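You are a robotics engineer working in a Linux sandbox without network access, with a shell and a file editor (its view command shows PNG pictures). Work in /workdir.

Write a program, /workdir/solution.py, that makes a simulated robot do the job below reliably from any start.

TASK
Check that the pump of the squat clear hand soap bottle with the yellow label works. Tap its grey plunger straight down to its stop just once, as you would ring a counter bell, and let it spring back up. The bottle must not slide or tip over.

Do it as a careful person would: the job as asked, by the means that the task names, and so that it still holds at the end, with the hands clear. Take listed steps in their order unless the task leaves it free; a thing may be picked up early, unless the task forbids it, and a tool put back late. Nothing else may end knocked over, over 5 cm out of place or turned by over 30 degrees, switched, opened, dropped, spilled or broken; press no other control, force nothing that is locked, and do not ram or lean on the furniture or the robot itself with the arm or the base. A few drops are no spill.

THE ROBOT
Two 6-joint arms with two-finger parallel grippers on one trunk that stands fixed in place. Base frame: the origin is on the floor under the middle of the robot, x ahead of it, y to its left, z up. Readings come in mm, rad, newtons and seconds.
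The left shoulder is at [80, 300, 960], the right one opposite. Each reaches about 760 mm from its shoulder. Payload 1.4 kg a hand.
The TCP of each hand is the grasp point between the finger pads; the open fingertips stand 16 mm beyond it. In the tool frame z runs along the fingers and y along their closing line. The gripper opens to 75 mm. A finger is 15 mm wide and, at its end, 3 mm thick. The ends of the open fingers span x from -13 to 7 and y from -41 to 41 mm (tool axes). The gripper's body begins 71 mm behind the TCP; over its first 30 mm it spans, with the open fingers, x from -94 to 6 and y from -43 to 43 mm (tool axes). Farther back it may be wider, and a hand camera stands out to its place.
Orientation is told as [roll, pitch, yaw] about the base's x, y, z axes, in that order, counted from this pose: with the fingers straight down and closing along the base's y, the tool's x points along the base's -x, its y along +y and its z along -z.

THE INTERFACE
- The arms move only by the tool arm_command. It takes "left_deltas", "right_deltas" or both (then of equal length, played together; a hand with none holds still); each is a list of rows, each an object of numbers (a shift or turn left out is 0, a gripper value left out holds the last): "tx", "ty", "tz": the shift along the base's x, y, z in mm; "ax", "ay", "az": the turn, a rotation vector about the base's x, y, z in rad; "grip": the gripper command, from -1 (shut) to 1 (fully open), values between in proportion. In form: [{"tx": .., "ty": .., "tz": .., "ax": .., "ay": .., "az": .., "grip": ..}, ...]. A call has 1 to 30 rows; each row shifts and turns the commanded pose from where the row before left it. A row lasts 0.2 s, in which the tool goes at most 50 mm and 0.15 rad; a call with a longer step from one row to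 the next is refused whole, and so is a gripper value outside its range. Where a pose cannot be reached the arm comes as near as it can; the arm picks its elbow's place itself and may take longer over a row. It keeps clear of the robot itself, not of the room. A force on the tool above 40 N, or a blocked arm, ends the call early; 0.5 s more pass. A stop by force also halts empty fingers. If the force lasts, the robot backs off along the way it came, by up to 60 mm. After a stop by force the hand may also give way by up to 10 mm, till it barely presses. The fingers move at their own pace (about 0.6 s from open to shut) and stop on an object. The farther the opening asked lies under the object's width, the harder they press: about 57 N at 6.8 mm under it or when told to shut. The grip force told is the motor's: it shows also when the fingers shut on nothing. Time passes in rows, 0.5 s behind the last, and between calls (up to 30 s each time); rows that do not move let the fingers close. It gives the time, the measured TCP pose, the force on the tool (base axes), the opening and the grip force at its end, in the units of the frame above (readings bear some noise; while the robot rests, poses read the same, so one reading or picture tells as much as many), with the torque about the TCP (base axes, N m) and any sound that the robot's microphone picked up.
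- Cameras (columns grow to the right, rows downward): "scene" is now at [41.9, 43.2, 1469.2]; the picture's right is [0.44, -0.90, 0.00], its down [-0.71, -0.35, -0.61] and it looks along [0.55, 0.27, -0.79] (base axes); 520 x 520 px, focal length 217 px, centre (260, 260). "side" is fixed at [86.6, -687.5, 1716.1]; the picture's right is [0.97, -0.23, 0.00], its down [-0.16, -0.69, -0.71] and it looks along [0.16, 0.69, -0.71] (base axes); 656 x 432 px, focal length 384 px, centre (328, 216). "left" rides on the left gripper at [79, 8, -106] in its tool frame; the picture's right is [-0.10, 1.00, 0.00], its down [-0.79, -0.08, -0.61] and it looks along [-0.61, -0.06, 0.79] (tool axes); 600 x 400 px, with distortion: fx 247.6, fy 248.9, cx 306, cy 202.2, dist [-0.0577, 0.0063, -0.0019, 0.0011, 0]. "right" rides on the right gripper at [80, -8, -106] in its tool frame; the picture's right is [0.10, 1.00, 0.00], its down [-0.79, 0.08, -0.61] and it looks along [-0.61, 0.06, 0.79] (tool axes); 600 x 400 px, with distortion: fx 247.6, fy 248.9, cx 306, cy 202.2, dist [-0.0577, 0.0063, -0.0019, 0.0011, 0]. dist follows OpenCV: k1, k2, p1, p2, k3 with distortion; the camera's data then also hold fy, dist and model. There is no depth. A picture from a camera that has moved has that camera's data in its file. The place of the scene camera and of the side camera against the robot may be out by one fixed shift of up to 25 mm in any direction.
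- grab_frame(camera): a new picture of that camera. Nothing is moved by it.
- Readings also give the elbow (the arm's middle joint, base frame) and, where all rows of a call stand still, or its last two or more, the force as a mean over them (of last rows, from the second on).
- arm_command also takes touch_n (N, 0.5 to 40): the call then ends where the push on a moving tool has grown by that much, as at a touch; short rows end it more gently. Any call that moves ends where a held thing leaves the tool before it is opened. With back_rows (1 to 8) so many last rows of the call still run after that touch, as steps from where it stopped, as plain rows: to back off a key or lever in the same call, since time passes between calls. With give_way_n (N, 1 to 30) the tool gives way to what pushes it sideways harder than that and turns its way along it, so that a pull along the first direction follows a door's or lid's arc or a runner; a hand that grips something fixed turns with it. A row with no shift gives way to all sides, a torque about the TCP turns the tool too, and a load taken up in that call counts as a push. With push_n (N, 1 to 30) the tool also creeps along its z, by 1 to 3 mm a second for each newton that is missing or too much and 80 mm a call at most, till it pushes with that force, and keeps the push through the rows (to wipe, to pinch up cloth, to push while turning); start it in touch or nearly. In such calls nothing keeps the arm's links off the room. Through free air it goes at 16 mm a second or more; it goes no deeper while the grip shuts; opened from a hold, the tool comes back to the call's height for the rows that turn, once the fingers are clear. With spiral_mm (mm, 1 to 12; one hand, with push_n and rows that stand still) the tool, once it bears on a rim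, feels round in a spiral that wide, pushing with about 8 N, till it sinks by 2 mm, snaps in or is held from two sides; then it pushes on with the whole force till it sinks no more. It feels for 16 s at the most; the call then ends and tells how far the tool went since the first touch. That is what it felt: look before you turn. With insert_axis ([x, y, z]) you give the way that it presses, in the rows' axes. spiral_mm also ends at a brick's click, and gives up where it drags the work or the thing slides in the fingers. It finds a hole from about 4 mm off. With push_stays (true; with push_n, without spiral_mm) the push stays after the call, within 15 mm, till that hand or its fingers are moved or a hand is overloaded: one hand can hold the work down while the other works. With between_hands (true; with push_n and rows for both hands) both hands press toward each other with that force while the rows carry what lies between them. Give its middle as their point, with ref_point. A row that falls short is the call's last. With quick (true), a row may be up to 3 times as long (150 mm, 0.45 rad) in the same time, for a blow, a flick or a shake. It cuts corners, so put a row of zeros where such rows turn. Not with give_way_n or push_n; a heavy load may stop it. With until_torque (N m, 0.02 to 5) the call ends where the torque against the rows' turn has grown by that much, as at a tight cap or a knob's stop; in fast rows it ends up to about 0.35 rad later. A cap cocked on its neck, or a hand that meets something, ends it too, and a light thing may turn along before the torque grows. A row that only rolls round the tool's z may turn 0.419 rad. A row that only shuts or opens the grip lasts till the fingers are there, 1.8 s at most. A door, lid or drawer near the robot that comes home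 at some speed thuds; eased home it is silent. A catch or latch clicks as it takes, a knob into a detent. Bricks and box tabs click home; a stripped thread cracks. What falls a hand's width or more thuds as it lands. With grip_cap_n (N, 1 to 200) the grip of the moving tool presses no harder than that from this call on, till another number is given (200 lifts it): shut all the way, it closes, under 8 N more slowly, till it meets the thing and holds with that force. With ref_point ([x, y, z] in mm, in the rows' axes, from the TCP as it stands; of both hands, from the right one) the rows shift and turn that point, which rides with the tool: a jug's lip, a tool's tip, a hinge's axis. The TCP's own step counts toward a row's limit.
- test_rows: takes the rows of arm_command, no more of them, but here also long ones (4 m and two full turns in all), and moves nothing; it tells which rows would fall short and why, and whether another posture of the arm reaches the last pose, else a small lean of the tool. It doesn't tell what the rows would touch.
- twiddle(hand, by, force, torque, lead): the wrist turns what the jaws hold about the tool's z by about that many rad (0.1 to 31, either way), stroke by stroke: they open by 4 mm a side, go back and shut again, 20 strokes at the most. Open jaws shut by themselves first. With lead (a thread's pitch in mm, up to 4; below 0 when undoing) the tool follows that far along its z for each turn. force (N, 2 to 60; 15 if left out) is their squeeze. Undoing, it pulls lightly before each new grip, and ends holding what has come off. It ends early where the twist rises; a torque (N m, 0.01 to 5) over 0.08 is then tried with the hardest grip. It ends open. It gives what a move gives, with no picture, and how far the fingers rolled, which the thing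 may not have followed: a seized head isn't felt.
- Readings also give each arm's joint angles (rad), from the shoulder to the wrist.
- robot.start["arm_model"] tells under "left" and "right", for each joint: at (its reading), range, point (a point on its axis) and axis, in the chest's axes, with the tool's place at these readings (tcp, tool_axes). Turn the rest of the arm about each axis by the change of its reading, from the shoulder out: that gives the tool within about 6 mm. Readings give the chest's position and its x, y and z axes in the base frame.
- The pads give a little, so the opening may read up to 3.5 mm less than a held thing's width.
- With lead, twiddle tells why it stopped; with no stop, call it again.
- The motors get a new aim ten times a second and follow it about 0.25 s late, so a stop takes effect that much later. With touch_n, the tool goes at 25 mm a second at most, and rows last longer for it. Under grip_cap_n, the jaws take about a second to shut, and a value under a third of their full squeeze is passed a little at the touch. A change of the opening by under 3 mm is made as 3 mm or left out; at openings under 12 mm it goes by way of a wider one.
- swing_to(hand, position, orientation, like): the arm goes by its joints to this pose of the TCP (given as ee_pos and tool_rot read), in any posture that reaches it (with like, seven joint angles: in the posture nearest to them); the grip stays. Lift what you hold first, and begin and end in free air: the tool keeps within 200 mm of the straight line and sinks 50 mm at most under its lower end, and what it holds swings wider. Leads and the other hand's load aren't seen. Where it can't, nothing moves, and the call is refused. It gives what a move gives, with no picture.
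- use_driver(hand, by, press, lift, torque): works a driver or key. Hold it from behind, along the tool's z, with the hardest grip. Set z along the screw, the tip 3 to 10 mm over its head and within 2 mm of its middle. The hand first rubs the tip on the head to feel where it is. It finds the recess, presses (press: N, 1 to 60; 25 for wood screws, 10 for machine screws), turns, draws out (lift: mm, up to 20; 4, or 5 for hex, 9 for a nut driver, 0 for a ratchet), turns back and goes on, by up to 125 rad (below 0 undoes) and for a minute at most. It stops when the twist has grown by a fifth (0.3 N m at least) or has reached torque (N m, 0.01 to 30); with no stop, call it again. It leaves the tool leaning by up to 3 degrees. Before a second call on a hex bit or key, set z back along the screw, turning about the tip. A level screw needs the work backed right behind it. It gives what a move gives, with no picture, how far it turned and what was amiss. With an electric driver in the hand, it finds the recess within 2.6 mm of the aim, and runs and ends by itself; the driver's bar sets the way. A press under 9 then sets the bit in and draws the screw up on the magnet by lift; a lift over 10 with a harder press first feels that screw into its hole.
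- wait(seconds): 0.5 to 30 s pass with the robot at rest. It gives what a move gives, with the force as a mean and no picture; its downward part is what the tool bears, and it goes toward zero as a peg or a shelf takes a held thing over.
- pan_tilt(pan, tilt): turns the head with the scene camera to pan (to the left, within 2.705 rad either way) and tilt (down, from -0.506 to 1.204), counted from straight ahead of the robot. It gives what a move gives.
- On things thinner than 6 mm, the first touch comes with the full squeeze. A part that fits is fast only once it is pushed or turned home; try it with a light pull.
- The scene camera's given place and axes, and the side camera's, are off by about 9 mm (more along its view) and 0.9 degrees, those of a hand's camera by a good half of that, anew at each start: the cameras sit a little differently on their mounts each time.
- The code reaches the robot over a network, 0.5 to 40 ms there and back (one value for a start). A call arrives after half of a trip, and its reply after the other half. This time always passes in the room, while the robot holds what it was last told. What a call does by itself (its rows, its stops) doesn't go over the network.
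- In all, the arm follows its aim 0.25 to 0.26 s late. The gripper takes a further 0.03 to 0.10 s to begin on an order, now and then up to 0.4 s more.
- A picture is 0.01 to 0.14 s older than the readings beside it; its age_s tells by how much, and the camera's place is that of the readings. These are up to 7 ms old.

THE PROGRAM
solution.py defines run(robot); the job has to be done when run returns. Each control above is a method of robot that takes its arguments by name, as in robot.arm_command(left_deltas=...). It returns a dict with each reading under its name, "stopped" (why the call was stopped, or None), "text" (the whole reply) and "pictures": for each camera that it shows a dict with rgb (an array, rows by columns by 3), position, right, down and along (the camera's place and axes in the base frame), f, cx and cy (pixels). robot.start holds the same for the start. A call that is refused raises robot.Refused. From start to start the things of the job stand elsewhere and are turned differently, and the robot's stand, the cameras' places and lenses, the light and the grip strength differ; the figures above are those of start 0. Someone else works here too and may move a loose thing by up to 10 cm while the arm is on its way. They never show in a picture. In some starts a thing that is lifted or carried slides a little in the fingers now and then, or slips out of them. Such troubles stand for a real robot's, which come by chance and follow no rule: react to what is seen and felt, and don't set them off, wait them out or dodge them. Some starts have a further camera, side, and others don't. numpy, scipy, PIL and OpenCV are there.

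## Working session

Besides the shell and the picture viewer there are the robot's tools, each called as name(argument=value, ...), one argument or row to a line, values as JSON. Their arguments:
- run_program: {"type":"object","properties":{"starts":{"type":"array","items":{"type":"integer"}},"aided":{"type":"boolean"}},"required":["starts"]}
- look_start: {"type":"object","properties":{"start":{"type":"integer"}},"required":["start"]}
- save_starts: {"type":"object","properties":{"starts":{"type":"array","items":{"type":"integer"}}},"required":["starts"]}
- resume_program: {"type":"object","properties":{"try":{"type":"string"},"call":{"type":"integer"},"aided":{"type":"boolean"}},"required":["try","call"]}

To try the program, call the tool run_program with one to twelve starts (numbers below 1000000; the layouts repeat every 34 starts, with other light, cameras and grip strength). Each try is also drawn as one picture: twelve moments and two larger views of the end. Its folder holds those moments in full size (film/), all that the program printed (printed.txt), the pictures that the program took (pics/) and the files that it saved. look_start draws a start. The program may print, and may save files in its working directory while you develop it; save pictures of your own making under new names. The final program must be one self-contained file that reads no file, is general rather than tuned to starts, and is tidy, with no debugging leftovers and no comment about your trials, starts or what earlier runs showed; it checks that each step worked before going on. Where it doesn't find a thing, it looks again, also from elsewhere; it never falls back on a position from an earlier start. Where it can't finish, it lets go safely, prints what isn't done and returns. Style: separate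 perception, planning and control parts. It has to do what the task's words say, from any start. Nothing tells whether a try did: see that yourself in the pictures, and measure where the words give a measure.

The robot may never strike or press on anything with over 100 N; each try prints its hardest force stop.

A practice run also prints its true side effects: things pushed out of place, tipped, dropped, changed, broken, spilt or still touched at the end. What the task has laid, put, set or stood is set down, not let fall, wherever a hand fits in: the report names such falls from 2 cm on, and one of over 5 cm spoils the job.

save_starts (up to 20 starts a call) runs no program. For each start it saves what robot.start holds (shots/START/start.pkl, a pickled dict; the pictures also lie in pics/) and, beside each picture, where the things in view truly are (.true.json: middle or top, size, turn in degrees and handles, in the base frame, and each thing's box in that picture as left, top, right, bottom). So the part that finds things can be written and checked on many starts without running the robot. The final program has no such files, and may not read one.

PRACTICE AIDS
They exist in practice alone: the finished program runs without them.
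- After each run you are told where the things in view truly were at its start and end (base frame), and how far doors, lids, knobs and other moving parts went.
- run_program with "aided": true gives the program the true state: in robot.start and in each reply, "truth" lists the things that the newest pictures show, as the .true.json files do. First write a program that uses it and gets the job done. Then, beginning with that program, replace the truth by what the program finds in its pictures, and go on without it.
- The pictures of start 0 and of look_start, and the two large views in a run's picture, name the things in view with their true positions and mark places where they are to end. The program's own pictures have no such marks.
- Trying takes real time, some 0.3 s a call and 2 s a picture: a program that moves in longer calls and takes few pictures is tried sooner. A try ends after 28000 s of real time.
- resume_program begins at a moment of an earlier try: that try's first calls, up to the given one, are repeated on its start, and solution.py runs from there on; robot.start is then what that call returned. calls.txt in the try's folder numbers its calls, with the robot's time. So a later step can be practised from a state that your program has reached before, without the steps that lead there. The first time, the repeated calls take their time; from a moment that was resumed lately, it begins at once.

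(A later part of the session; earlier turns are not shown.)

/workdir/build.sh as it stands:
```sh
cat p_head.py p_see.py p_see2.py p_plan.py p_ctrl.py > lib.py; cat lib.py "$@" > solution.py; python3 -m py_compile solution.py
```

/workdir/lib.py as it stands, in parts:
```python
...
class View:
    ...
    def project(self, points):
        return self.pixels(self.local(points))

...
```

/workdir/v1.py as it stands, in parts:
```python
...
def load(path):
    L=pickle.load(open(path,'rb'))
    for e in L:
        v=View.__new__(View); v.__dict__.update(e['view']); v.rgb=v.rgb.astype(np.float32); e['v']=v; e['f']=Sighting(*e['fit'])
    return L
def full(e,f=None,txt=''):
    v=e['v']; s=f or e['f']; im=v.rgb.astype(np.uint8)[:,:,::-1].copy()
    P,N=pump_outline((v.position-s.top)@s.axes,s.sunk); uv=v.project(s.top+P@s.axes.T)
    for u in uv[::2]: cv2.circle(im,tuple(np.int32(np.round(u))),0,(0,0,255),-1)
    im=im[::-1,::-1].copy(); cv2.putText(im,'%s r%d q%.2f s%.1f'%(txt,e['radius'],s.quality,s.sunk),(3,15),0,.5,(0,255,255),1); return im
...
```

run_program(
  starts=[176415,220830,808730,749674,357903,300591,915887,224054,266589,380038,812739,640339],
)

```text
start 176415: the program ran to its end; ended at 57 s after 82 calls; force stops 0; side effects: none; picture: runs/067_start176415/film.png
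truly, at the start (base frame, mm): grey hand soap pump middle [469.0, 110.0, 1074.0], slid to -0.0 (shut 0.0, open 12.0); hand soap bottle middle [467.0, 108.0, 980.0], turned 137.0 degrees; odds drawer middle [507.0, 224.0, 748.0], slid to 0.0 (shut 0.0, open 400.0); utensil drawer middle [507.0, -323.0, 748.0], slid to 0.0 (shut 0.0, open 400.0)
truly, at the end (base frame, mm): grey hand soap pump middle [469.0, 110.0, 1074.0], slid to -0.0 (shut 0.0, open 12.0); hand soap bottle middle [467.0, 108.0, 980.0], turned 137.0 degrees; utensil drawer middle [507.0, -323.0, 748.0], slid to 0.0 (shut 0.0, open 400.0)
truly, parts that move: grey hand soap pump slides from 0 (shut) to 12 (open) mm: -0 at the start, -0 to 12 on the way, -0 at the end; odds drawer slides from 0 (shut) to 400 (open) mm: 0 at the start, 0 to 0 on the way, 0 at the end; utensil drawer slides from 0 (shut) to 400 (open) mm: 0 at the start, 0 to 0 on the way, 0 at the end
The plunger went down to its stop.
It sprang back up, and the bottle stands where it stood.

start 220830: the program ran to its end; ended at 36 s after 27 calls; force stops 0; side effects: none; picture: runs/067_start220830/film.png
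truly, at the start (base frame, mm): grey hand soap pump middle [380.0, 193.0, 1074.0], slid to -0.0 (shut 0.0, open 12.0); hand soap bottle middle [378.0, 192.0, 980.0], turned 113.0 degrees; odds drawer middle [507.0, 174.0, 748.0], slid to 0.0 (shut 0.0, open 400.0); utensil drawer middle [507.0, -373.0, 748.0], slid to 0.0 (shut 0.0, open 400.0)
truly, at the end (base frame, mm): grey hand soap pump middle [380.0, 193.0, 1074.0], slid to -0.0 (shut 0.0, open 12.0); hand soap bottle middle [378.0, 192.0, 980.0], turned 113.0 degrees; odds drawer middle [507.0, 174.0, 748.0], slid to 0.0 (shut 0.0, open 400.0)
truly, parts that move: grey hand soap pump slides from 0 (shut) to 12 (open) mm: -0 at the start, -0 to 12 on the way, -0 at the end; odds drawer slides from 0 (shut) to 400 (open) mm: 0 at the start, 0 to 0 on the way, 0 at the end; utensil drawer slides from 0 (shut) to 400 (open) mm: 0 at the start, 0 to 0 on the way, 0 at the end
The plunger went down to its stop.
It sprang back up, and the bottle stands where it stood.

start 808730: the program ran to its end; ended at 36 s after 42 calls; force stops 0; side effects: none; picture: runs/067_start808730/film.png
truly, at the start (base frame, mm): grey hand soap pump middle [643.0, 19.0, 1074.0], slid to -0.0 (shut 0.0, open 12.0); hand soap bottle middle [645.0, 20.0, 980.0], turned -76.0 degrees; odds drawer middle [507.0, 174.0, 748.0], slid to 0.0 (shut 0.0, open 400.0); utensil drawer middle [507.0, -373.0, 748.0], slid to 0.0 (shut 0.0, open 400.0)
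truly, at the end (base frame, mm): grey hand soap pump middle [643.0, 19.0, 1074.0], slid to -0.0 (shut 0.0, open 12.0); hand soap bottle middle [645.0, 20.0, 980.0], turned -76.0 degrees; utensil drawer middle [507.0, -373.0, 748.0], slid to 0.0 (shut 0.0, open 400.0)
truly, parts that move: grey hand soap pump slides from 0 (shut) to 12 (open) mm: -0 at the start, -0 to 11.8 on the way, -0 at the end; odds drawer slides from 0 (shut) to 400 (open) mm: 0 at the start, 0 to 0 on the way, 0 at the end; utensil drawer slides from 0 (shut) to 400 (open) mm: 0 at the start, 0 to 0 on the way, 0 at the end
The plunger went down to its stop.
It sprang back up, and the bottle stands where it stood.

start 749674: the program ran to its end; ended at 33 s after 30 calls; force stops 0; side effects: none; picture: runs/067_start749674/film.png
truly, at the start (base frame, mm): grey hand soap pump middle [464.0, -98.0, 1074.0], slid to -0.0 (shut 0.0, open 12.0); hand soap bottle middle [465.0, -96.0, 980.0], turned -16.0 degrees; odds drawer middle [507.0, 174.0, 748.0], slid to 0.0 (shut 0.0, open 400.0); utensil drawer middle [507.0, -373.0, 748.0], slid to 0.0 (shut 0.0, open 400.0)
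truly, at the end (base frame, mm): grey hand soap pump middle [464.0, -98.0, 1074.0], slid to -0.0 (shut 0.0, open 12.0); hand soap bottle middle [465.0, -96.0, 980.0], turned -16.0 degrees; odds drawer middle [507.0, 174.0, 748.0], slid to 0.0 (shut 0.0, open 400.0)
truly, parts that move: grey hand soap pump slides from 0 (shut) to 12 (open) mm: -0 at the start, -0 to 12 on the way, -0 at the end; odds drawer slides from 0 (shut) to 400 (open) mm: 0 at the start, 0 to 0 on the way, 0 at the end; utensil drawer slides from 0 (shut) to 400 (open) mm: 0 at the start, 0 to 0 on the way, 0 at the end
The plunger went down to its stop.
It sprang back up, and the bottle stands where it stood.

start 357903: the program ran to its end; ended at 30 s after 27 calls; force stops 0; side effects: none; picture: runs/067_start357903/film.png
truly, at the start (base frame, mm): grey hand soap pump middle [526.0, 13.0, 1074.0], slid to -0.0 (shut 0.0, open 12.0); hand soap bottle middle [526.0, 15.0, 980.0], turned -8.0 degrees; odds drawer middle [507.0, 174.0, 748.0], slid to 0.0 (shut 0.0, open 400.0); utensil drawer middle [507.0, -373.0, 748.0], slid to 0.0 (shut 0.0, open 400.0)
truly, at the end (base frame, mm): grey hand soap pump middle [526.0, 13.0, 1074.0], slid to -0.0 (shut 0.0, open 12.0); hand soap bottle middle [526.0, 15.0, 980.0], turned -8.0 degrees; utensil drawer middle [507.0, -373.0, 748.0], slid to 0.0 (shut 0.0, open 400.0)
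truly, parts that move: grey hand soap pump slides from 0 (shut) to 12 (open) mm: -0 at the start, -0 to 12 on the way, -0 at the end; odds drawer slides from 0 (shut) to 400 (open) mm: 0 at the start, 0 to 0 on the way, 0 at the end; utensil drawer slides from 0 (shut) to 400 (open) mm: 0 at the start, 0 to 0 on the way, 0 at the end
The plunger went down to its stop.
It sprang back up, and the bottle stands where it stood.

start 300591: the program ran to its end; ended at 33 s after 32 calls; force stops 0; side effects: none; picture: runs/067_start300591/film.png
truly, at the start (base frame, mm): grey hand soap pump middle [671.0, -38.0, 1074.0], slid to -0.0 (shut 0.0, open 12.0); hand soap bottle middle [673.0, -39.0, 980.0], turned -111.0 degrees; utensil drawer middle [557.0, -373.0, 748.0], slid to 0.0 (shut 0.0, open 400.0); odds drawer middle [557.0, 174.0, 748.0], slid to 0.0 (shut 0.0, open 400.0)
truly, at the end (base frame, mm): grey hand soap pump middle [671.0, -38.0, 1074.0], slid to -0.0 (shut 0.0, open 12.0); hand soap bottle middle [673.0, -39.0, 980.0], turned -111.0 degrees; odds drawer middle [557.0, 174.0, 748.0], slid to 0.0 (shut 0.0, open 400.0)
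truly, parts that move: grey hand soap pump slides from 0 (shut) to 12 (open) mm: -0 at the start, -0 to 10 on the way, -0 at the end; utensil drawer slides from 0 (shut) to 400 (open) mm: 0 at the start, 0 to 0 on the way, 0 at the end; odds drawer slides from 0 (shut) to 400 (open) mm: 0 at the start, 0 to 0 on the way, 0 at the end
The plunger went down to its stop.
It sprang back up, and the bottle stands where it stood.

start 915887: the program ran to its end; ended at 29 s after 32 calls; force stops 0; side effects: none; picture: runs/067_start915887/film.png
truly, at the start (base frame, mm): grey hand soap pump middle [541.0, 150.0, 1074.0], slid to -0.0 (shut 0.0, open 12.0); hand soap bottle middle [539.0, 148.0, 980.0], turned 143.0 degrees; odds drawer middle [507.0, 174.0, 748.0], slid to 0.0 (shut 0.0, open 400.0); utensil drawer middle [507.0, -373.0, 748.0], slid to 0.0 (shut 0.0, open 400.0)
truly, at the end (base frame, mm): grey hand soap pump middle [541.0, 150.0, 1074.0], slid to -0.0 (shut 0.0, open 12.0); hand soap bottle middle [539.0, 148.0, 980.0], turned 143.0 degrees; utensil drawer middle [507.0, -373.0, 748.0], slid to 0.0 (shut 0.0, open 400.0)
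truly, parts that move: grey hand soap pump slides from 0 (shut) to 12 (open) mm: -0 at the start, -0 to 12 on the way, -0 at the end; odds drawer slides from 0 (shut) to 400 (open) mm: 0 at the start, 0 to 0 on the way, 0 at the end; utensil drawer slides from 0 (shut) to 400 (open) mm: 0 at the start, 0 to 0 on the way, 0 at the end
The plunger went down to its stop.
It sprang back up, and the bottle stands where it stood.

start 224054: the program ran to its end; ended at 35 s after 32 calls; force stops 0; side effects: none; picture: runs/067_start224054/film.png
truly, at the start (base frame, mm): grey hand soap pump middle [522.0, -66.0, 1074.0], slid to -0.0 (shut 0.0, open 12.0); hand soap bottle middle [521.0, -68.0, 980.0], turned 158.0 degrees; odds drawer middle [507.0, 174.0, 748.0], slid to 0.0 (shut 0.0, open 400.0); utensil drawer middle [507.0, -373.0, 748.0], slid to 0.0 (shut 0.0, open 400.0)
truly, at the end (base frame, mm): grey hand soap pump middle [522.0, -66.0, 1074.0], slid to -0.0 (shut 0.0, open 12.0); hand soap bottle middle [521.0, -68.0, 980.0], turned 158.0 degrees; odds drawer middle [507.0, 174.0, 748.0], slid to 0.0 (shut 0.0, open 400.0)
truly, parts that move: grey hand soap pump slides from 0 (shut) to 12 (open) mm: -0 at the start, -0 to 12 on the way, -0 at the end; odds drawer slides from 0 (shut) to 400 (open) mm: 0 at the start, 0 to 0 on the way, 0 at the end; utensil drawer slides from 0 (shut) to 400 (open) mm: 0 at the start, 0 to 0 on the way, 0 at the end
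The plunger went down to its stop.
It sprang back up, and the bottle stands where it stood.

start 266589: the program ran to its end; ended at 28 s after 30 calls; force stops 0; side effects: none; picture: runs/067_start266589/film.png
truly, at the start (base frame, mm): grey hand soap pump middle [541.0, 150.0, 1074.0], slid to -0.0 (shut 0.0, open 12.0); hand soap bottle middle [539.0, 148.0, 980.0], turned 143.0 degrees; odds drawer middle [507.0, 174.0, 748.0], slid to 0.0 (shut 0.0, open 400.0); utensil drawer middle [507.0, -373.0, 748.0], slid to 0.0 (shut 0.0, open 400.0)
truly, at the end (base frame, mm): grey hand soap pump middle [541.0, 150.0, 1074.0], slid to -0.0 (shut 0.0, open 12.0); hand soap bottle middle [539.0, 148.0, 980.0], turned 143.0 degrees; utensil drawer middle [507.0, -373.0, 748.0], slid to 0.0 (shut 0.0, open 400.0)
truly, parts that move: grey hand soap pump slides from 0 (shut) to 12 (open) mm: -0 at the start, -0 to 12 on the way, -0 at the end; odds drawer slides from 0 (shut) to 400 (open) mm: 0 at the start, 0 to 0 on the way, 0 at the end; utensil drawer slides from 0 (shut) to 400 (open) mm: 0 at the start, 0 to 0 on the way, 0 at the end
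The plunger went down to its stop.
It sprang back up, and the bottle stands where it stood.

start 380038: the program ran to its end; ended at 29 s after 27 calls; force stops 0; side effects: none; picture: runs/067_start380038/film.png
truly, at the start (base frame, mm): grey hand soap pump middle [489.0, 24.0, 1074.0], slid to -0.0 (shut 0.0, open 12.0); hand soap bottle middle [492.0, 24.0, 980.0], turned -94.0 degrees; odds drawer middle [507.0, 174.0, 748.0], slid to 0.0 (shut 0.0, open 400.0); utensil drawer middle [507.0, -373.0, 748.0], slid to 0.0 (shut 0.0, open 400.0)
truly, at the end (base frame, mm): grey hand soap pump middle [489.0, 24.0, 1074.0], slid to -0.0 (shut 0.0, open 12.0); hand soap bottle middle [492.0, 24.0, 980.0], turned -94.0 degrees; utensil drawer middle [507.0, -373.0, 748.0], slid to 0.0 (shut 0.0, open 400.0)
truly, parts that move: grey hand soap pump slides from 0 (shut) to 12 (open) mm: -0 at the start, -0 to 12 on the way, -0 at the end; odds drawer slides from 0 (shut) to 400 (open) mm: 0 at the start, 0 to 0 on the way, 0 at the end; utensil drawer slides from 0 (shut) to 400 (open) mm: 0 at the start, 0 to 0 on the way, 0 at the end
The plunger went down to its stop.
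It sprang back up, and the bottle stands where it stood.

start 812739: the program ran to its end; ended at 31 s after 32 calls; force stops 0; side effects: none; picture: runs/067_start812739/film.png
truly, at the start (base frame, mm): grey hand soap pump middle [531.0, 35.0, 1074.0], slid to -0.0 (shut 0.0, open 12.0); hand soap bottle middle [532.0, 37.0, 980.0], turned -20.0 degrees; odds drawer middle [507.0, 174.0, 748.0], slid to 0.0 (shut 0.0, open 400.0); utensil drawer middle [507.0, -373.0, 748.0], slid to 0.0 (shut 0.0, open 400.0)
truly, at the end (base frame, mm): grey hand soap pump middle [531.0, 35.0, 1074.0], slid to -0.0 (shut 0.0, open 12.0); hand soap bottle middle [532.0, 37.0, 980.0], turned -20.0 degrees; utensil drawer middle [507.0, -373.0, 748.0], slid to 0.0 (shut 0.0, open 400.0)
truly, parts that move: grey hand soap pump slides from 0 (shut) to 12 (open) mm: -0 at the start, -0 to 12 on the way, -0 at the end; odds drawer slides from 0 (shut) to 400 (open) mm: 0 at the start, 0 to 0 on the way, 0 at the end; utensil drawer slides from 0 (shut) to 400 (open) mm: 0 at the start, 0 to 0 on the way, 0 at the end
The plunger went down to its stop.
It sprang back up, and the bottle stands where it stood.

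start 640339: the program ran to its end; ended at 31 s after 32 calls; force stops 0; side effects: none; picture: runs/067_start640339/film.png
truly, at the start (base frame, mm): grey hand soap pump middle [507.0, 11.0, 1074.0], slid to -0.0 (shut 0.0, open 12.0); hand soap bottle middle [506.0, 9.0, 980.0], turned 158.0 degrees; utensil drawer middle [607.0, -373.0, 748.0], slid to 0.0 (shut 0.0, open 400.0); odds drawer middle [607.0, 174.0, 748.0], slid to 0.0 (shut 0.0, open 400.0)
truly, at the end (base frame, mm): grey hand soap pump middle [507.0, 11.0, 1074.0], slid to -0.0 (shut 0.0, open 12.0); hand soap bottle middle [506.0, 9.0, 980.0], turned 158.0 degrees; utensil drawer middle [607.0, -373.0, 748.0], slid to 0.0 (shut 0.0, open 400.0)
truly, parts that move: grey hand soap pump slides from 0 (shut) to 12 (open) mm: -0 at the start, -0 to 12 on the way, -0 at the end; utensil drawer slides from 0 (shut) to 400 (open) mm: 0 at the start, 0 to 0 on the way, 0 at the end; odds drawer slides from 0 (shut) to 400 (open) mm: 0 at the start, 0 to 0 on the way, 0 at the end
The plunger went down to its stop.
It sprang back up, and the bottle stands where it stood.
```

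```bash
cd /workdir && grep -v test_rows runs/067_start176415/calls.txt | awk '{printf "%s:%s:%s  ", $1,$2,substr($4,1,4)}'; echo; ls runs/067_start176415/pics | grep png | tr '\n' ' '; python3 - <<'EOF'
import glob,cv2,numpy as np
f=sorted(x for x in glob.glob('/workdir/runs/067_start176415/pics/*.png') if 'left' in x or 'right' in x)
ims=[]
for x in f[-14:]:
    im=cv2.imread(x)[110:290,210:410]; im=cv2.resize(cv2.rotate(im,cv2.ROTATE_180),None,fx=1.3,fy=1.3); cv2.putText(im,x.split('/')[-1][:9],(3,14),0,.5,(0,255,255),1); ims.append(im)
while len(ims)%5: ims.append(ims[0]*0)
cv2.imwrite('/tmp/m176.png',np.vstack([np.hstack(ims[i:i+5]) for i in range(0,len(ims),5)]))
EOF
```

```text
2:2.9:arm_  4:5.0:arm_  5:5.0:grab  6:6.3:arm_  7:6.3:grab  9:11.3:arm_  10:11.3:grab  12:12.9:arm_  14:13.6:arm_  15:13.6:grab  17:15.3:arm_  19:16.0:arm_  20:16.0:grab  22:17.6:arm_  23:17.6:grab  25:19.0:arm_  27:19.7:arm_  29:20.4:arm_  31:21.1:arm_  33:21.9:arm_  35:22.6:arm_  36:22.6:grab  37:24.2:arm_  39:26.2:arm_  41:27.1:arm_  42:27.1:grab  44:32.3:arm_  45:32.3:grab  47:33.9:arm_  49:34.6:arm_  50:34.6:grab  52:36.1:arm_  53:36.1:grab  55:37.7:arm_  56:37.7:grab  58:39.2:arm_  60:39.9:arm_  62:40.6:arm_  63:40.6:grab  65:42.0:arm_  67:42.8:arm_  69:43.5:arm_  70:43.5:grab  72:45.8:arm_  73:45.8:grab  74:46.7:arm_  76:49.5:arm_  77:49.5:grab  78:52.5:arm_  80:54.5:arm_  82:56.6:arm_  
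000_left.png 000_right.png 000_scene.png 000_side.png 005_left.png 008_left.png 012_left.png 017_left.png 022_left.png 026_left.png 040_left.png 046_left.png 050_left.png 055_left.png 059_left.png 062_left.png 070_left.png 077_left.png 081_left.png 085_left.png 
```

View /tmp/m176.png

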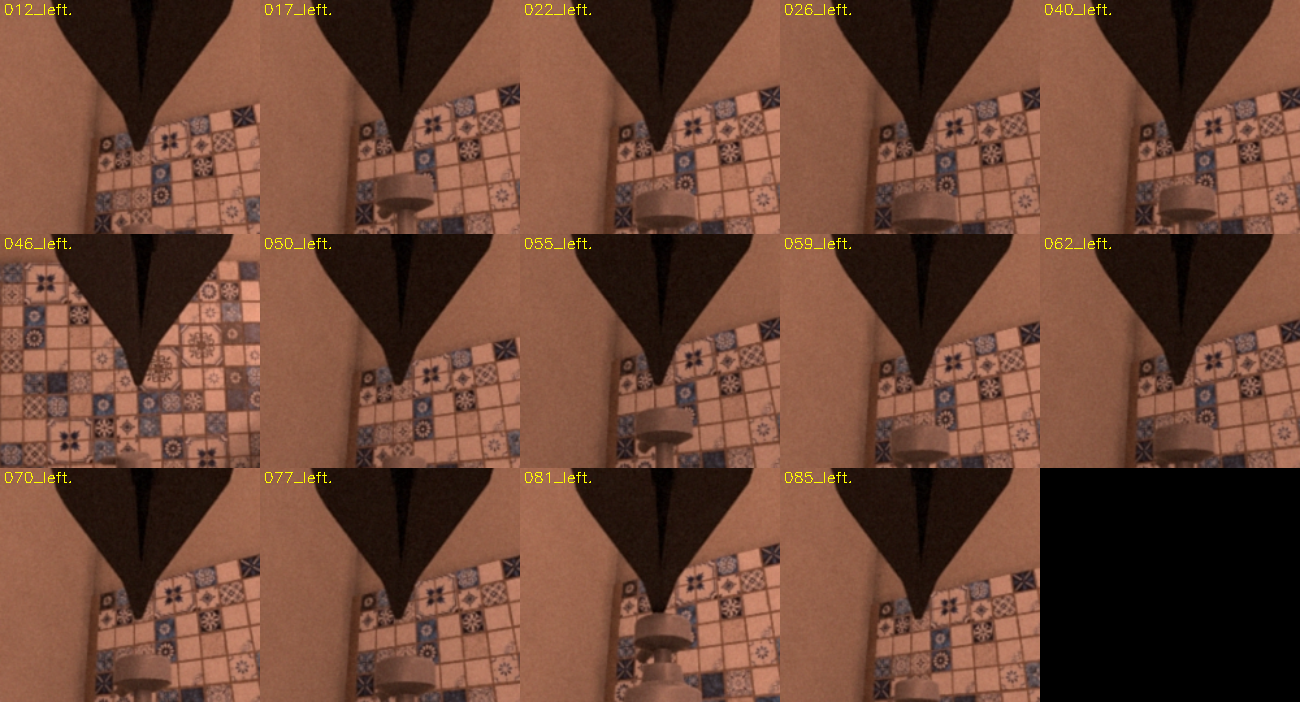

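```bash
cd /workdir && sh build.sh hook.py; cat v1.py | head -40
```

```text
from t1 import *
def load(path):
    L=pickle.load(open(path,'rb'))
    for e in L:
        v=View.__new__(View); v.__dict__.update(e['view']); v.rgb=v.rgb.astype(np.float32); e['v']=v; e['f']=Sighting(*e['fit'])
    return L
def full(e,f=None,txt=''):
    v=e['v']; s=f or e['f']; im=v.rgb.astype(np.uint8)[:,:,::-1].copy()
    P,N=pump_outline((v.position-s.top)@s.axes,s.sunk); uv=v.project(s.top+P@s.axes.T)
    for u in uv[::2]: cv2.circle(im,tuple(np.int32(np.round(u))),0,(0,0,255),-1)
    im=im[::-1,::-1].copy(); cv2.putText(im,'%s r%d q%.2f s%.1f'%(txt,e['radius'],s.quality,s.sunk),(3,15),0,.5,(0,255,255),1); return im
if __name__=='__main__':
    out=[]
    for a in sys.argv[1:]:
        p,idx=a.split(':'); L=load(f'runs/{p}/log.pkl')
        out+=[full(L[int(i)],txt=p+':'+i) for i in idx.split(',')]
    sheet(out,3)
```

run_program(
  starts=[176415],
)

```text
start 176415: the program ran to its end; ended at 55 s after 87 calls; force stops 0; side effects: none; picture: runs/068_start176415/film.png
truly, at the start (base frame, mm): grey hand soap pump middle [469.0, 110.0, 1074.0], slid to -0.0 (shut 0.0, open 12.0); hand soap bottle middle [467.0, 108.0, 980.0], turned 137.0 degrees; odds drawer middle [507.0, 224.0, 748.0], slid to 0.0 (shut 0.0, open 400.0); utensil drawer middle [507.0, -323.0, 748.0], slid to 0.0 (shut 0.0, open 400.0)
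truly, at the end (base frame, mm): grey hand soap pump middle [469.0, 110.0, 1074.0], slid to -0.0 (shut 0.0, open 12.0); hand soap bottle middle [467.0, 108.0, 980.0], turned 137.0 degrees; utensil drawer middle [507.0, -323.0, 748.0], slid to 0.0 (shut 0.0, open 400.0)
truly, parts that move: grey hand soap pump slides from 0 (shut) to 12 (open) mm: -0 at the start, -0 to 12 on the way, -0 at the end; odds drawer slides from 0 (shut) to 400 (open) mm: 0 at the start, 0 to 0 on the way, 0 at the end; utensil drawer slides from 0 (shut) to 400 (open) mm: 0 at the start, 0 to 0 on the way, 0 at the end
The plunger went down to its stop.
It sprang back up, and the bottle stands where it stood.
r160 q0.67[ 470  114 1067] | r30 q0.50[-52  -1  25] | r30 q0.52[-6  2 13] | r30 q0.41[ 4  0 15] | r30 q0.36[-2  2 12] | r30 q0.41[10 -3 24] | r30 q0.53[-7  2 18] | r30 q0.26[ 34 -32   5] | r160 q0.66[ 471  116 1068] | r30 q0.48[-54   1  25] | r30 q0.46[-2  1 14] | r30 q0.55[-1  1 18] | r30 q0.45[ 4  0 20] | r30 q0.59[ 1  1 18] | HIT l hd28 n5 d12.5 xy[-0.1 -0.9] Fz12 | up 0.90s | r20 q0.62 s12.6[ -1   3 -10] | r40 q0.59 s1.2[-49  -3  21]
```

```bash
cd /workdir && cat t1.py | head -30; python3 - <<'EOF'
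import sys; sys.path.insert(0,'/workdir')
from v1 import *
L=load('runs/068_start176415/log.pkl')
np.set_printoptions(suppress=True,precision=1)
ims=[]
for i,e in enumerate(L):
    f=e['f']; print(i,e['radius'],'q%.2f'%f.quality,e['B']@(f.top-L[13]['f'].top),np.degrees(Rotation.from_matrix(f.axes).as_rotvec()@e['B'].T))
    if i in (2,3,4,5,6,7,11,13):
        im=full(e,txt=str(i)); v=e['v']; u=v.project(f.top) if i!=7 else v.project(L[6]['f'].top); x,y=int(599-u[0]),int(399-u[1])
        c=im[max(0,y-40):y+130,x-70:x+70]; c=cv2.resize(c,(315,383)); cv2.putText(c,'%d q%.2f'%(i,f.quality),(3,15),0,.6,(0,255,255),1); ims.append(c)
cv2.imwrite('/tmp/m176.png',np.vstack([np.hstack(ims[:4]),np.hstack(ims[4:])]))
EOF
```

```text
import pickle,sys,time,lib
from lib import *
np.set_printoptions(suppress=True,precision=1,linewidth=200)
def draw(v,s,txt,k=3,w=55,up=25,dn=140):
    P,N=pump_outline((v.position-s.top)@s.axes,s.sunk); uv=v.project(s.top+P@s.axes.T); c=np.int32(uv.mean(0))
    im=cv2.copyMakeBorder(v.rgb.astype(np.uint8)[:,:,::-1],200,200,200,200,0); o=c-[w,85]
    im=cv2.resize(im[o[1]+200:o[1]+370,o[0]+200:o[0]+200+2*w],None,fx=k,fy=k,interpolation=cv2.INTER_CUBIC)
    for u in uv: cv2.circle(im,tuple(np.int32(np.round((u-o+.5)*k-.5))),1,(0,0,255),-1)
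    im=im[::-1,::-1].copy(); cv2.putText(im,txt,(3,15),0,.5,(0,255,255),1); return im
def sheet(out,n):
    while len(out)%n: out.append(out[0]*0)
    cv2.imwrite('view/a.png',np.vstack([np.hstack(out[i:i+n]) for i in range(0,len(out),n)]))
if __name__=='__main__':
  out=[]; keep=[]
  for s in range(10):
    st,log=pickle.load(open(f'runs/007_start{s}/log.pkl','rb')); top=np.array([t for t in st['truth'] if 'pump' in t['name']][0]['handles'][0])
    for tag,h,r,rd in log:
        if tag not in('look','hover','clear','after'): continue
        v=View(r['pictures'][h]); t0=time.time()
        c=pump_candidates(v,top,130 if tag=='look' else 45,40); t1=time.time(); f=fit_pump(v,c[0])
        far=[x for x in c if np.linalg.norm(v.project(x.top)-v.project(c[0].top))>12]
        print(s,tag,'%.2f %.2f q %.2f'%(c[0].quality,far[0].quality if far else 0,f.quality),c[0].top-top,f.top-top,np.degrees(Rotation.from_matrix(f.axes).as_rotvec()),'%.1f %.1f'%(t1-t0,time.time()-t1))
        keep.append((v,f))
        if tag in('look','hover') and s<6: out.append(draw(v,f,f'{s} {tag}'))
  sheet(out,6); pickle.dump(keep,open('fits.pkl','wb'))
0 160.0 q0.67 [-6.4 -2.4 -4.5] [2.6 1.5 0. ]
1 30.0 q0.50 [-5.5  2.6 -2.5] [ 5.8 -2.6  0. ]
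2 30.0 q0.52 [1.3 0.9 0.1] [5.5 3.2 0. ]
3 30.0 q0.41 [-1.1  0.9  0.7] [4.7 2.6 0. ]
4 30.0 q0.36 [ 2.  -0.5  2.8] [ 4.1 -1.   0. ]
5 30.0 q0.41 [-7.3  1.8  0.6] [ 5.1 -5.1  0. ]
6 30.0 q0.53 [ 0.  -0.   0.1] [5.6 2.8 0. ]
7 30.0 q0.26 [-33.1  31.7  10.6] [6.5 3.7 0. ]
8 160.0 q0.66 [-6.   0.  -3.9] [2.  3.3 0. ]
9 30.0 q0.48 [-2.1  2.6 -2.6] [5.6 3.4 0. ]
10 30.0 q0.46 [0.1 0.8 0.5] [5.5 2.2 0. ]
11 30.0 q0.55 [2.2 1.1 0. ] [5.9 3.1 0. ]
12 30.0 q0.45 [-1.2  2.2  0.8] [ 4.9 -1.   0. ]
13 30.0 q0.59 [0. 0. 0.] [5.5 3.6 0. ]
14 20.0 q0.62 [ 0.8 -2.  -2.4] [6.1 2.9 0. ]
15 40.0 q0.59 [-2.2  1.6 -2. ] [6.2 3.  0. ]
```

View /tmp/m176.png

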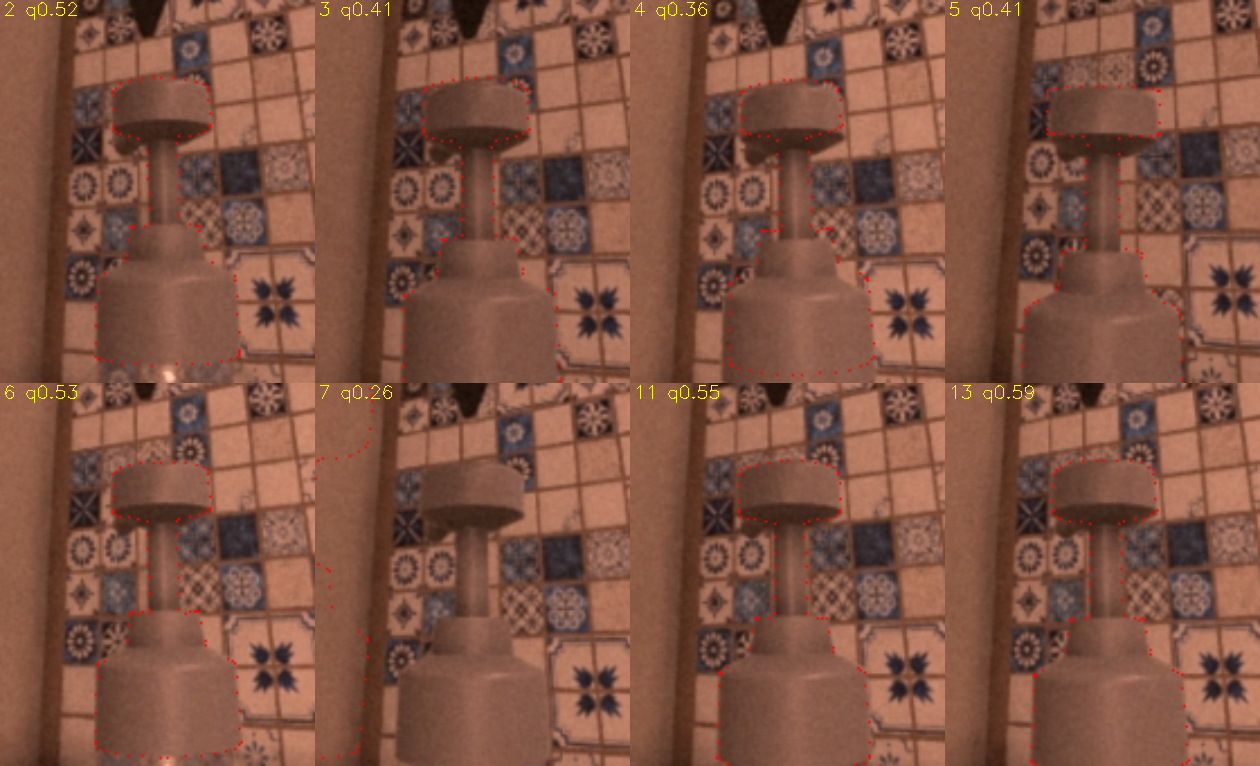

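```bash
cd /workdir && sh build.sh && cmp solution.py final_v2.py && md5sum solution.py && python3 -c "
import random; r=random.SystemRandom(); s=[r.randrange(1000,1000000) for _ in range(10)]; print(s,[x%34 for x in s])"
```

```text
4d4fb33dd543b2037664f1b1bd89baac  solution.py
[320204, 740021, 680866, 328505, 61011, 842296, 33020, 974795, 277757, 738475] [26, 11, 16, 31, 15, 14, 6, 15, 11, 29]
```

run_program(
  starts=[320204,740021,680866,328505,61011,842296,33020,974795,277757,738475],
)

```text
start 320204: the program ran to its end; ended at 32 s after 32 calls; force stops 0; side effects: none; picture: runs/069_start320204/film.png
truly, at the start (base frame, mm): grey hand soap pump middle [561.0, 29.0, 1074.0], slid to -0.0 (shut 0.0, open 12.0); hand soap bottle middle [559.0, 30.0, 980.0], turned 69.0 degrees; utensil drawer middle [557.0, -373.0, 748.0], slid to 0.0 (shut 0.0, open 400.0); odds drawer middle [557.0, 174.0, 748.0], slid to 0.0 (shut 0.0, open 400.0)
truly, at the end (base frame, mm): grey hand soap pump middle [561.0, 29.0, 1074.0], slid to -0.0 (shut 0.0, open 12.0); hand soap bottle middle [559.0, 30.0, 980.0], turned 69.0 degrees; utensil drawer middle [557.0, -373.0, 748.0], slid to 0.0 (shut 0.0, open 400.0)
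truly, parts that move: grey hand soap pump slides from 0 (shut) to 12 (open) mm: -0 at the start, -0 to 12 on the way, -0 at the end; utensil drawer slides from 0 (shut) to 400 (open) mm: 0 at the start, 0 to 0 on the way, 0 at the end; odds drawer slides from 0 (shut) to 400 (open) mm: 0 at the start, 0 to 0 on the way, 0 at the end
The plunger went down to its stop.
It sprang back up, and the bottle stands where it stood.

start 740021: the program ran to its end; ended at 33 s after 37 calls; force stops 0; side effects: none; picture: runs/069_start740021/film.png
truly, at the start (base frame, mm): grey hand soap pump middle [580.0, 96.0, 1074.0], slid to -0.0 (shut 0.0, open 12.0); hand soap bottle middle [580.0, 98.0, 980.0], turned 8.0 degrees; odds drawer middle [507.0, 224.0, 748.0], slid to 0.0 (shut 0.0, open 400.0); utensil drawer middle [507.0, -323.0, 748.0], slid to 0.0 (shut 0.0, open 400.0)
truly, at the end (base frame, mm): grey hand soap pump middle [580.0, 96.0, 1074.0], slid to -0.0 (shut 0.0, open 12.0); hand soap bottle middle [580.0, 98.0, 980.0], turned 8.0 degrees; utensil drawer middle [507.0, -323.0, 748.0], slid to 0.0 (shut 0.0, open 400.0)
truly, parts that move: grey hand soap pump slides from 0 (shut) to 12 (open) mm: -0 at the start, -0 to 12 on the way, -0 at the end; odds drawer slides from 0 (shut) to 400 (open) mm: 0 at the start, 0 to 0 on the way, 0 at the end; utensil drawer slides from 0 (shut) to 400 (open) mm: 0 at the start, 0 to 0 on the way, 0 at the end
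The plunger went down to its stop.
It sprang back up, and the bottle stands where it stood.

start 680866: the program ran to its end; ended at 38 s after 42 calls; force stops 0; side effects: none; picture: runs/069_start680866/film.png
truly, at the start (base frame, mm): grey hand soap pump middle [583.0, 58.0, 1074.0], slid to -0.0 (shut 0.0, open 12.0); hand soap bottle middle [586.0, 58.0, 980.0], turned -94.0 degrees; utensil drawer middle [557.0, -373.0, 748.0], slid to 0.0 (shut 0.0, open 400.0); odds drawer middle [557.0, 174.0, 748.0], slid to 0.0 (shut 0.0, open 400.0)
truly, at the end (base frame, mm): grey hand soap pump middle [583.0, 58.0, 1074.0], slid to -0.0 (shut 0.0, open 12.0); hand soap bottle middle [586.0, 58.0, 980.0], turned -94.0 degrees; utensil drawer middle [557.0, -373.0, 748.0], slid to 0.0 (shut 0.0, open 400.0)
truly, parts that move: grey hand soap pump slides from 0 (shut) to 12 (open) mm: -0 at the start, -0 to 12 on the way, -0 at the end; utensil drawer slides from 0 (shut) to 400 (open) mm: 0 at the start, 0 to 0 on the way, 0 at the end; odds drawer slides from 0 (shut) to 400 (open) mm: 0 at the start, 0 to 0 on the way, 0 at the end
The plunger went down to its stop.
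It sprang back up, and the bottle stands where it stood.

start 328505: the program ran to its end; ended at 38 s after 43 calls; force stops 0; side effects: none; picture: runs/069_start328505/film.png
truly, at the start (base frame, mm): grey hand soap pump middle [671.0, -38.0, 1074.0], slid to -0.0 (shut 0.0, open 12.0); hand soap bottle middle [673.0, -39.0, 980.0], turned -111.0 degrees; utensil drawer middle [557.0, -373.0, 748.0], slid to 0.0 (shut 0.0, open 400.0); odds drawer middle [557.0, 174.0, 748.0], slid to 0.0 (shut 0.0, open 400.0)
truly, at the end (base frame, mm): grey hand soap pump middle [671.0, -38.0, 1074.0], slid to -0.0 (shut 0.0, open 12.0); hand soap bottle middle [673.0, -39.0, 980.0], turned -111.0 degrees; odds drawer middle [557.0, 174.0, 748.0], slid to 0.0 (shut 0.0, open 400.0)
truly, parts that move: grey hand soap pump slides from 0 (shut) to 12 (open) mm: -0 at the start, -0 to 9.9 on the way, -0 at the end; utensil drawer slides from 0 (shut) to 400 (open) mm: 0 at the start, 0 to 0 on the way, 0 at the end; odds drawer slides from 0 (shut) to 400 (open) mm: 0 at the start, 0 to 0 on the way, 0 at the end
The plunger went down to its stop.
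It sprang back up, and the bottle stands where it stood.

start 61011: the program ran to its end; ended at 34 s after 38 calls; force stops 0; side effects: none; picture: runs/069_start61011/film.png
truly, at the start (base frame, mm): grey hand soap pump middle [621.0, 92.0, 1074.0], slid to -0.0 (shut 0.0, open 12.0); hand soap bottle middle [621.0, 90.0, 980.0], turned -171.0 degrees; odds drawer middle [507.0, 174.0, 748.0], slid to 0.0 (shut 0.0, open 400.0); utensil drawer middle [507.0, -373.0, 748.0], slid to 0.0 (shut 0.0, open 400.0)
truly, at the end (base frame, mm): grey hand soap pump middle [621.0, 93.0, 1074.0], slid to -0.0 (shut 0.0, open 12.0); hand soap bottle middle [621.0, 90.0, 980.0], turned -171.0 degrees; utensil drawer middle [507.0, -373.0, 748.0], slid to 0.0 (shut 0.0, open 400.0)
truly, parts that move: grey hand soap pump slides from 0 (shut) to 12 (open) mm: -0 at the start, -0 to 12 on the way, -0 at the end; odds drawer slides from 0 (shut) to 400 (open) mm: 0 at the start, 0 to 0 on the way, 0 at the end; utensil drawer slides from 0 (shut) to 400 (open) mm: 0 at the start, 0 to 0 on the way, 0 at the end
The plunger went down to its stop.
It sprang back up, and the bottle stands where it stood.

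start 842296: the program ran to its end; ended at 38 s after 34 calls; force stops 0; side effects: none; picture: runs/069_start842296/film.png
truly, at the start (base frame, mm): grey hand soap pump middle [615.0, -7.0, 1074.0], slid to -0.0 (shut 0.0, open 12.0); hand soap bottle middle [615.0, -9.0, 980.0], turned 173.0 degrees; odds drawer middle [507.0, 174.0, 748.0], slid to 0.0 (shut 0.0, open 400.0); utensil drawer middle [507.0, -373.0, 748.0], slid to 0.0 (shut 0.0, open 400.0)
truly, at the end (base frame, mm): grey hand soap pump middle [615.0, -7.0, 1074.0], slid to -0.0 (shut 0.0, open 12.0); hand soap bottle middle [615.0, -9.0, 980.0], turned 172.0 degrees; odds drawer middle [507.0, 174.0, 748.0], slid to 0.0 (shut 0.0, open 400.0)
truly, parts that move: grey hand soap pump slides from 0 (shut) to 12 (open) mm: -0 at the start, -0 to 12 on the way, -0 at the end; odds drawer slides from 0 (shut) to 400 (open) mm: 0 at the start, 0 to 0 on the way, 0 at the end; utensil drawer slides from 0 (shut) to 400 (open) mm: 0 at the start, 0 to 0 on the way, 0 at the end
The plunger went down to its stop.
It sprang back up, and the bottle stands where it stood.

start 33020: the program ran to its end; ended at 33 s after 33 calls; force stops 0; side effects: none; picture: runs/069_start33020/film.png
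truly, at the start (base frame, mm): grey hand soap pump middle [643.0, 19.0, 1074.0], slid to -0.0 (shut 0.0, open 12.0); hand soap bottle middle [645.0, 20.0, 980.0], turned -76.0 degrees; odds drawer middle [507.0, 174.0, 748.0], slid to 0.0 (shut 0.0, open 400.0); utensil drawer middle [507.0, -373.0, 748.0], slid to 0.0 (shut 0.0, open 400.0)
truly, at the end (base frame, mm): grey hand soap pump middle [643.0, 19.0, 1074.0], slid to -0.0 (shut 0.0, open 12.0); hand soap bottle middle [645.0, 20.0, 980.0], turned -76.0 degrees; utensil drawer middle [507.0, -373.0, 748.0], slid to 0.0 (shut 0.0, open 400.0)
truly, parts that move: grey hand soap pump slides from 0 (shut) to 12 (open) mm: -0 at the start, -0 to 11 on the way, -0 at the end; odds drawer slides from 0 (shut) to 400 (open) mm: 0 at the start, 0 to 0 on the way, 0 at the end; utensil drawer slides from 0 (shut) to 400 (open) mm: 0 at the start, 0 to 0 on the way, 0 at the end
The plunger went down to its stop.
It sprang back up, and the bottle stands where it stood.

start 974795: the program ran to its end; ended at 36 s after 38 calls; force stops 0; side effects: none; picture: runs/069_start974795/film.png
truly, at the start (base frame, mm): grey hand soap pump middle [621.0, 92.0, 1074.0], slid to -0.0 (shut 0.0, open 12.0); hand soap bottle middle [621.0, 90.0, 980.0], turned -171.0 degrees; odds drawer middle [507.0, 174.0, 748.0], slid to 0.0 (shut 0.0, open 400.0); utensil drawer middle [507.0, -373.0, 748.0], slid to 0.0 (shut 0.0, open 400.0)
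truly, at the end (base frame, mm): grey hand soap pump middle [621.0, 92.0, 1074.0], slid to -0.0 (shut 0.0, open 12.0); hand soap bottle middle [621.0, 90.0, 980.0], turned -171.0 degrees; utensil drawer middle [507.0, -373.0, 748.0], slid to 0.0 (shut 0.0, open 400.0)
truly, parts that move: grey hand soap pump slides from 0 (shut) to 12 (open) mm: -0 at the start, -0 to 12 on the way, -0 at the end; odds drawer slides from 0 (shut) to 400 (open) mm: 0 at the start, 0 to 0 on the way, 0 at the end; utensil drawer slides from 0 (shut) to 400 (open) mm: 0 at the start, 0 to 0 on the way, 0 at the end
The plunger went down to its stop.
It sprang back up, and the bottle stands where it stood.

start 277757: the program ran to its end; ended at 31 s after 32 calls; force stops 0; side effects: none; picture: runs/069_start277757/film.png
truly, at the start (base frame, mm): grey hand soap pump middle [580.0, 96.0, 1074.0], slid to -0.0 (shut 0.0, open 12.0); hand soap bottle middle [580.0, 98.0, 980.0], turned 8.0 degrees; odds drawer middle [507.0, 224.0, 748.0], slid to 0.0 (shut 0.0, open 400.0); utensil drawer middle [507.0, -323.0, 748.0], slid to 0.0 (shut 0.0, open 400.0)
truly, at the end (base frame, mm): grey hand soap pump middle [580.0, 96.0, 1074.0], slid to -0.0 (shut 0.0, open 12.0); hand soap bottle middle [580.0, 98.0, 980.0], turned 8.0 degrees; utensil drawer middle [507.0, -323.0, 748.0], slid to 0.0 (shut 0.0, open 400.0)
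truly, parts that move: grey hand soap pump slides from 0 (shut) to 12 (open) mm: -0 at the start, -0 to 12 on the way, -0 at the end; odds drawer slides from 0 (shut) to 400 (open) mm: 0 at the start, 0 to 0 on the way, 0 at the end; utensil drawer slides from 0 (shut) to 400 (open) mm: 0 at the start, 0 to 0 on the way, 0 at the end
The plunger went down to its stop.
It sprang back up, and the bottle stands where it stood.

start 738475: the program ran to its end; ended at 29 s after 32 calls; force stops 0; side effects: none; picture: runs/069_start738475/film.png
truly, at the start (base frame, mm): grey hand soap pump middle [541.0, 150.0, 1074.0], slid to -0.0 (shut 0.0, open 12.0); hand soap bottle middle [539.0, 148.0, 980.0], turned 143.0 degrees; odds drawer middle [507.0, 174.0, 748.0], slid to 0.0 (shut 0.0, open 400.0); utensil drawer middle [507.0, -373.0, 748.0], slid to 0.0 (shut 0.0, open 400.0)
truly, at the end (base frame, mm): grey hand soap pump middle [541.0, 150.0, 1074.0], slid to -0.0 (shut 0.0, open 12.0); hand soap bottle middle [539.0, 148.0, 980.0], turned 143.0 degrees; utensil drawer middle [507.0, -373.0, 748.0], slid to 0.0 (shut 0.0, open 400.0)
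truly, parts that move: grey hand soap pump slides from 0 (shut) to 12 (open) mm: -0 at the start, -0 to 12 on the way, -0 at the end; odds drawer slides from 0 (shut) to 400 (open) mm: 0 at the start, 0 to 0 on the way, 0 at the end; utensil drawer slides from 0 (shut) to 400 (open) mm: 0 at the start, 0 to 0 on the way, 0 at the end
The plunger went down to its stop.
It sprang back up, and the bottle stands where it stood.
```

```bash
cd /workdir && md5sum solution.py final_v2.py && python3 -m py_compile solution.py && echo compiled && wc -l solution.py && grep -nE "open\(|pickle|truth|np\.load|imread|imwrite" solution.py
```

```text
4d4fb33dd543b2037664f1b1bd89baac  solution.py
4d4fb33dd543b2037664f1b1bd89baac  final_v2.py
compiled
810 solution.py
```

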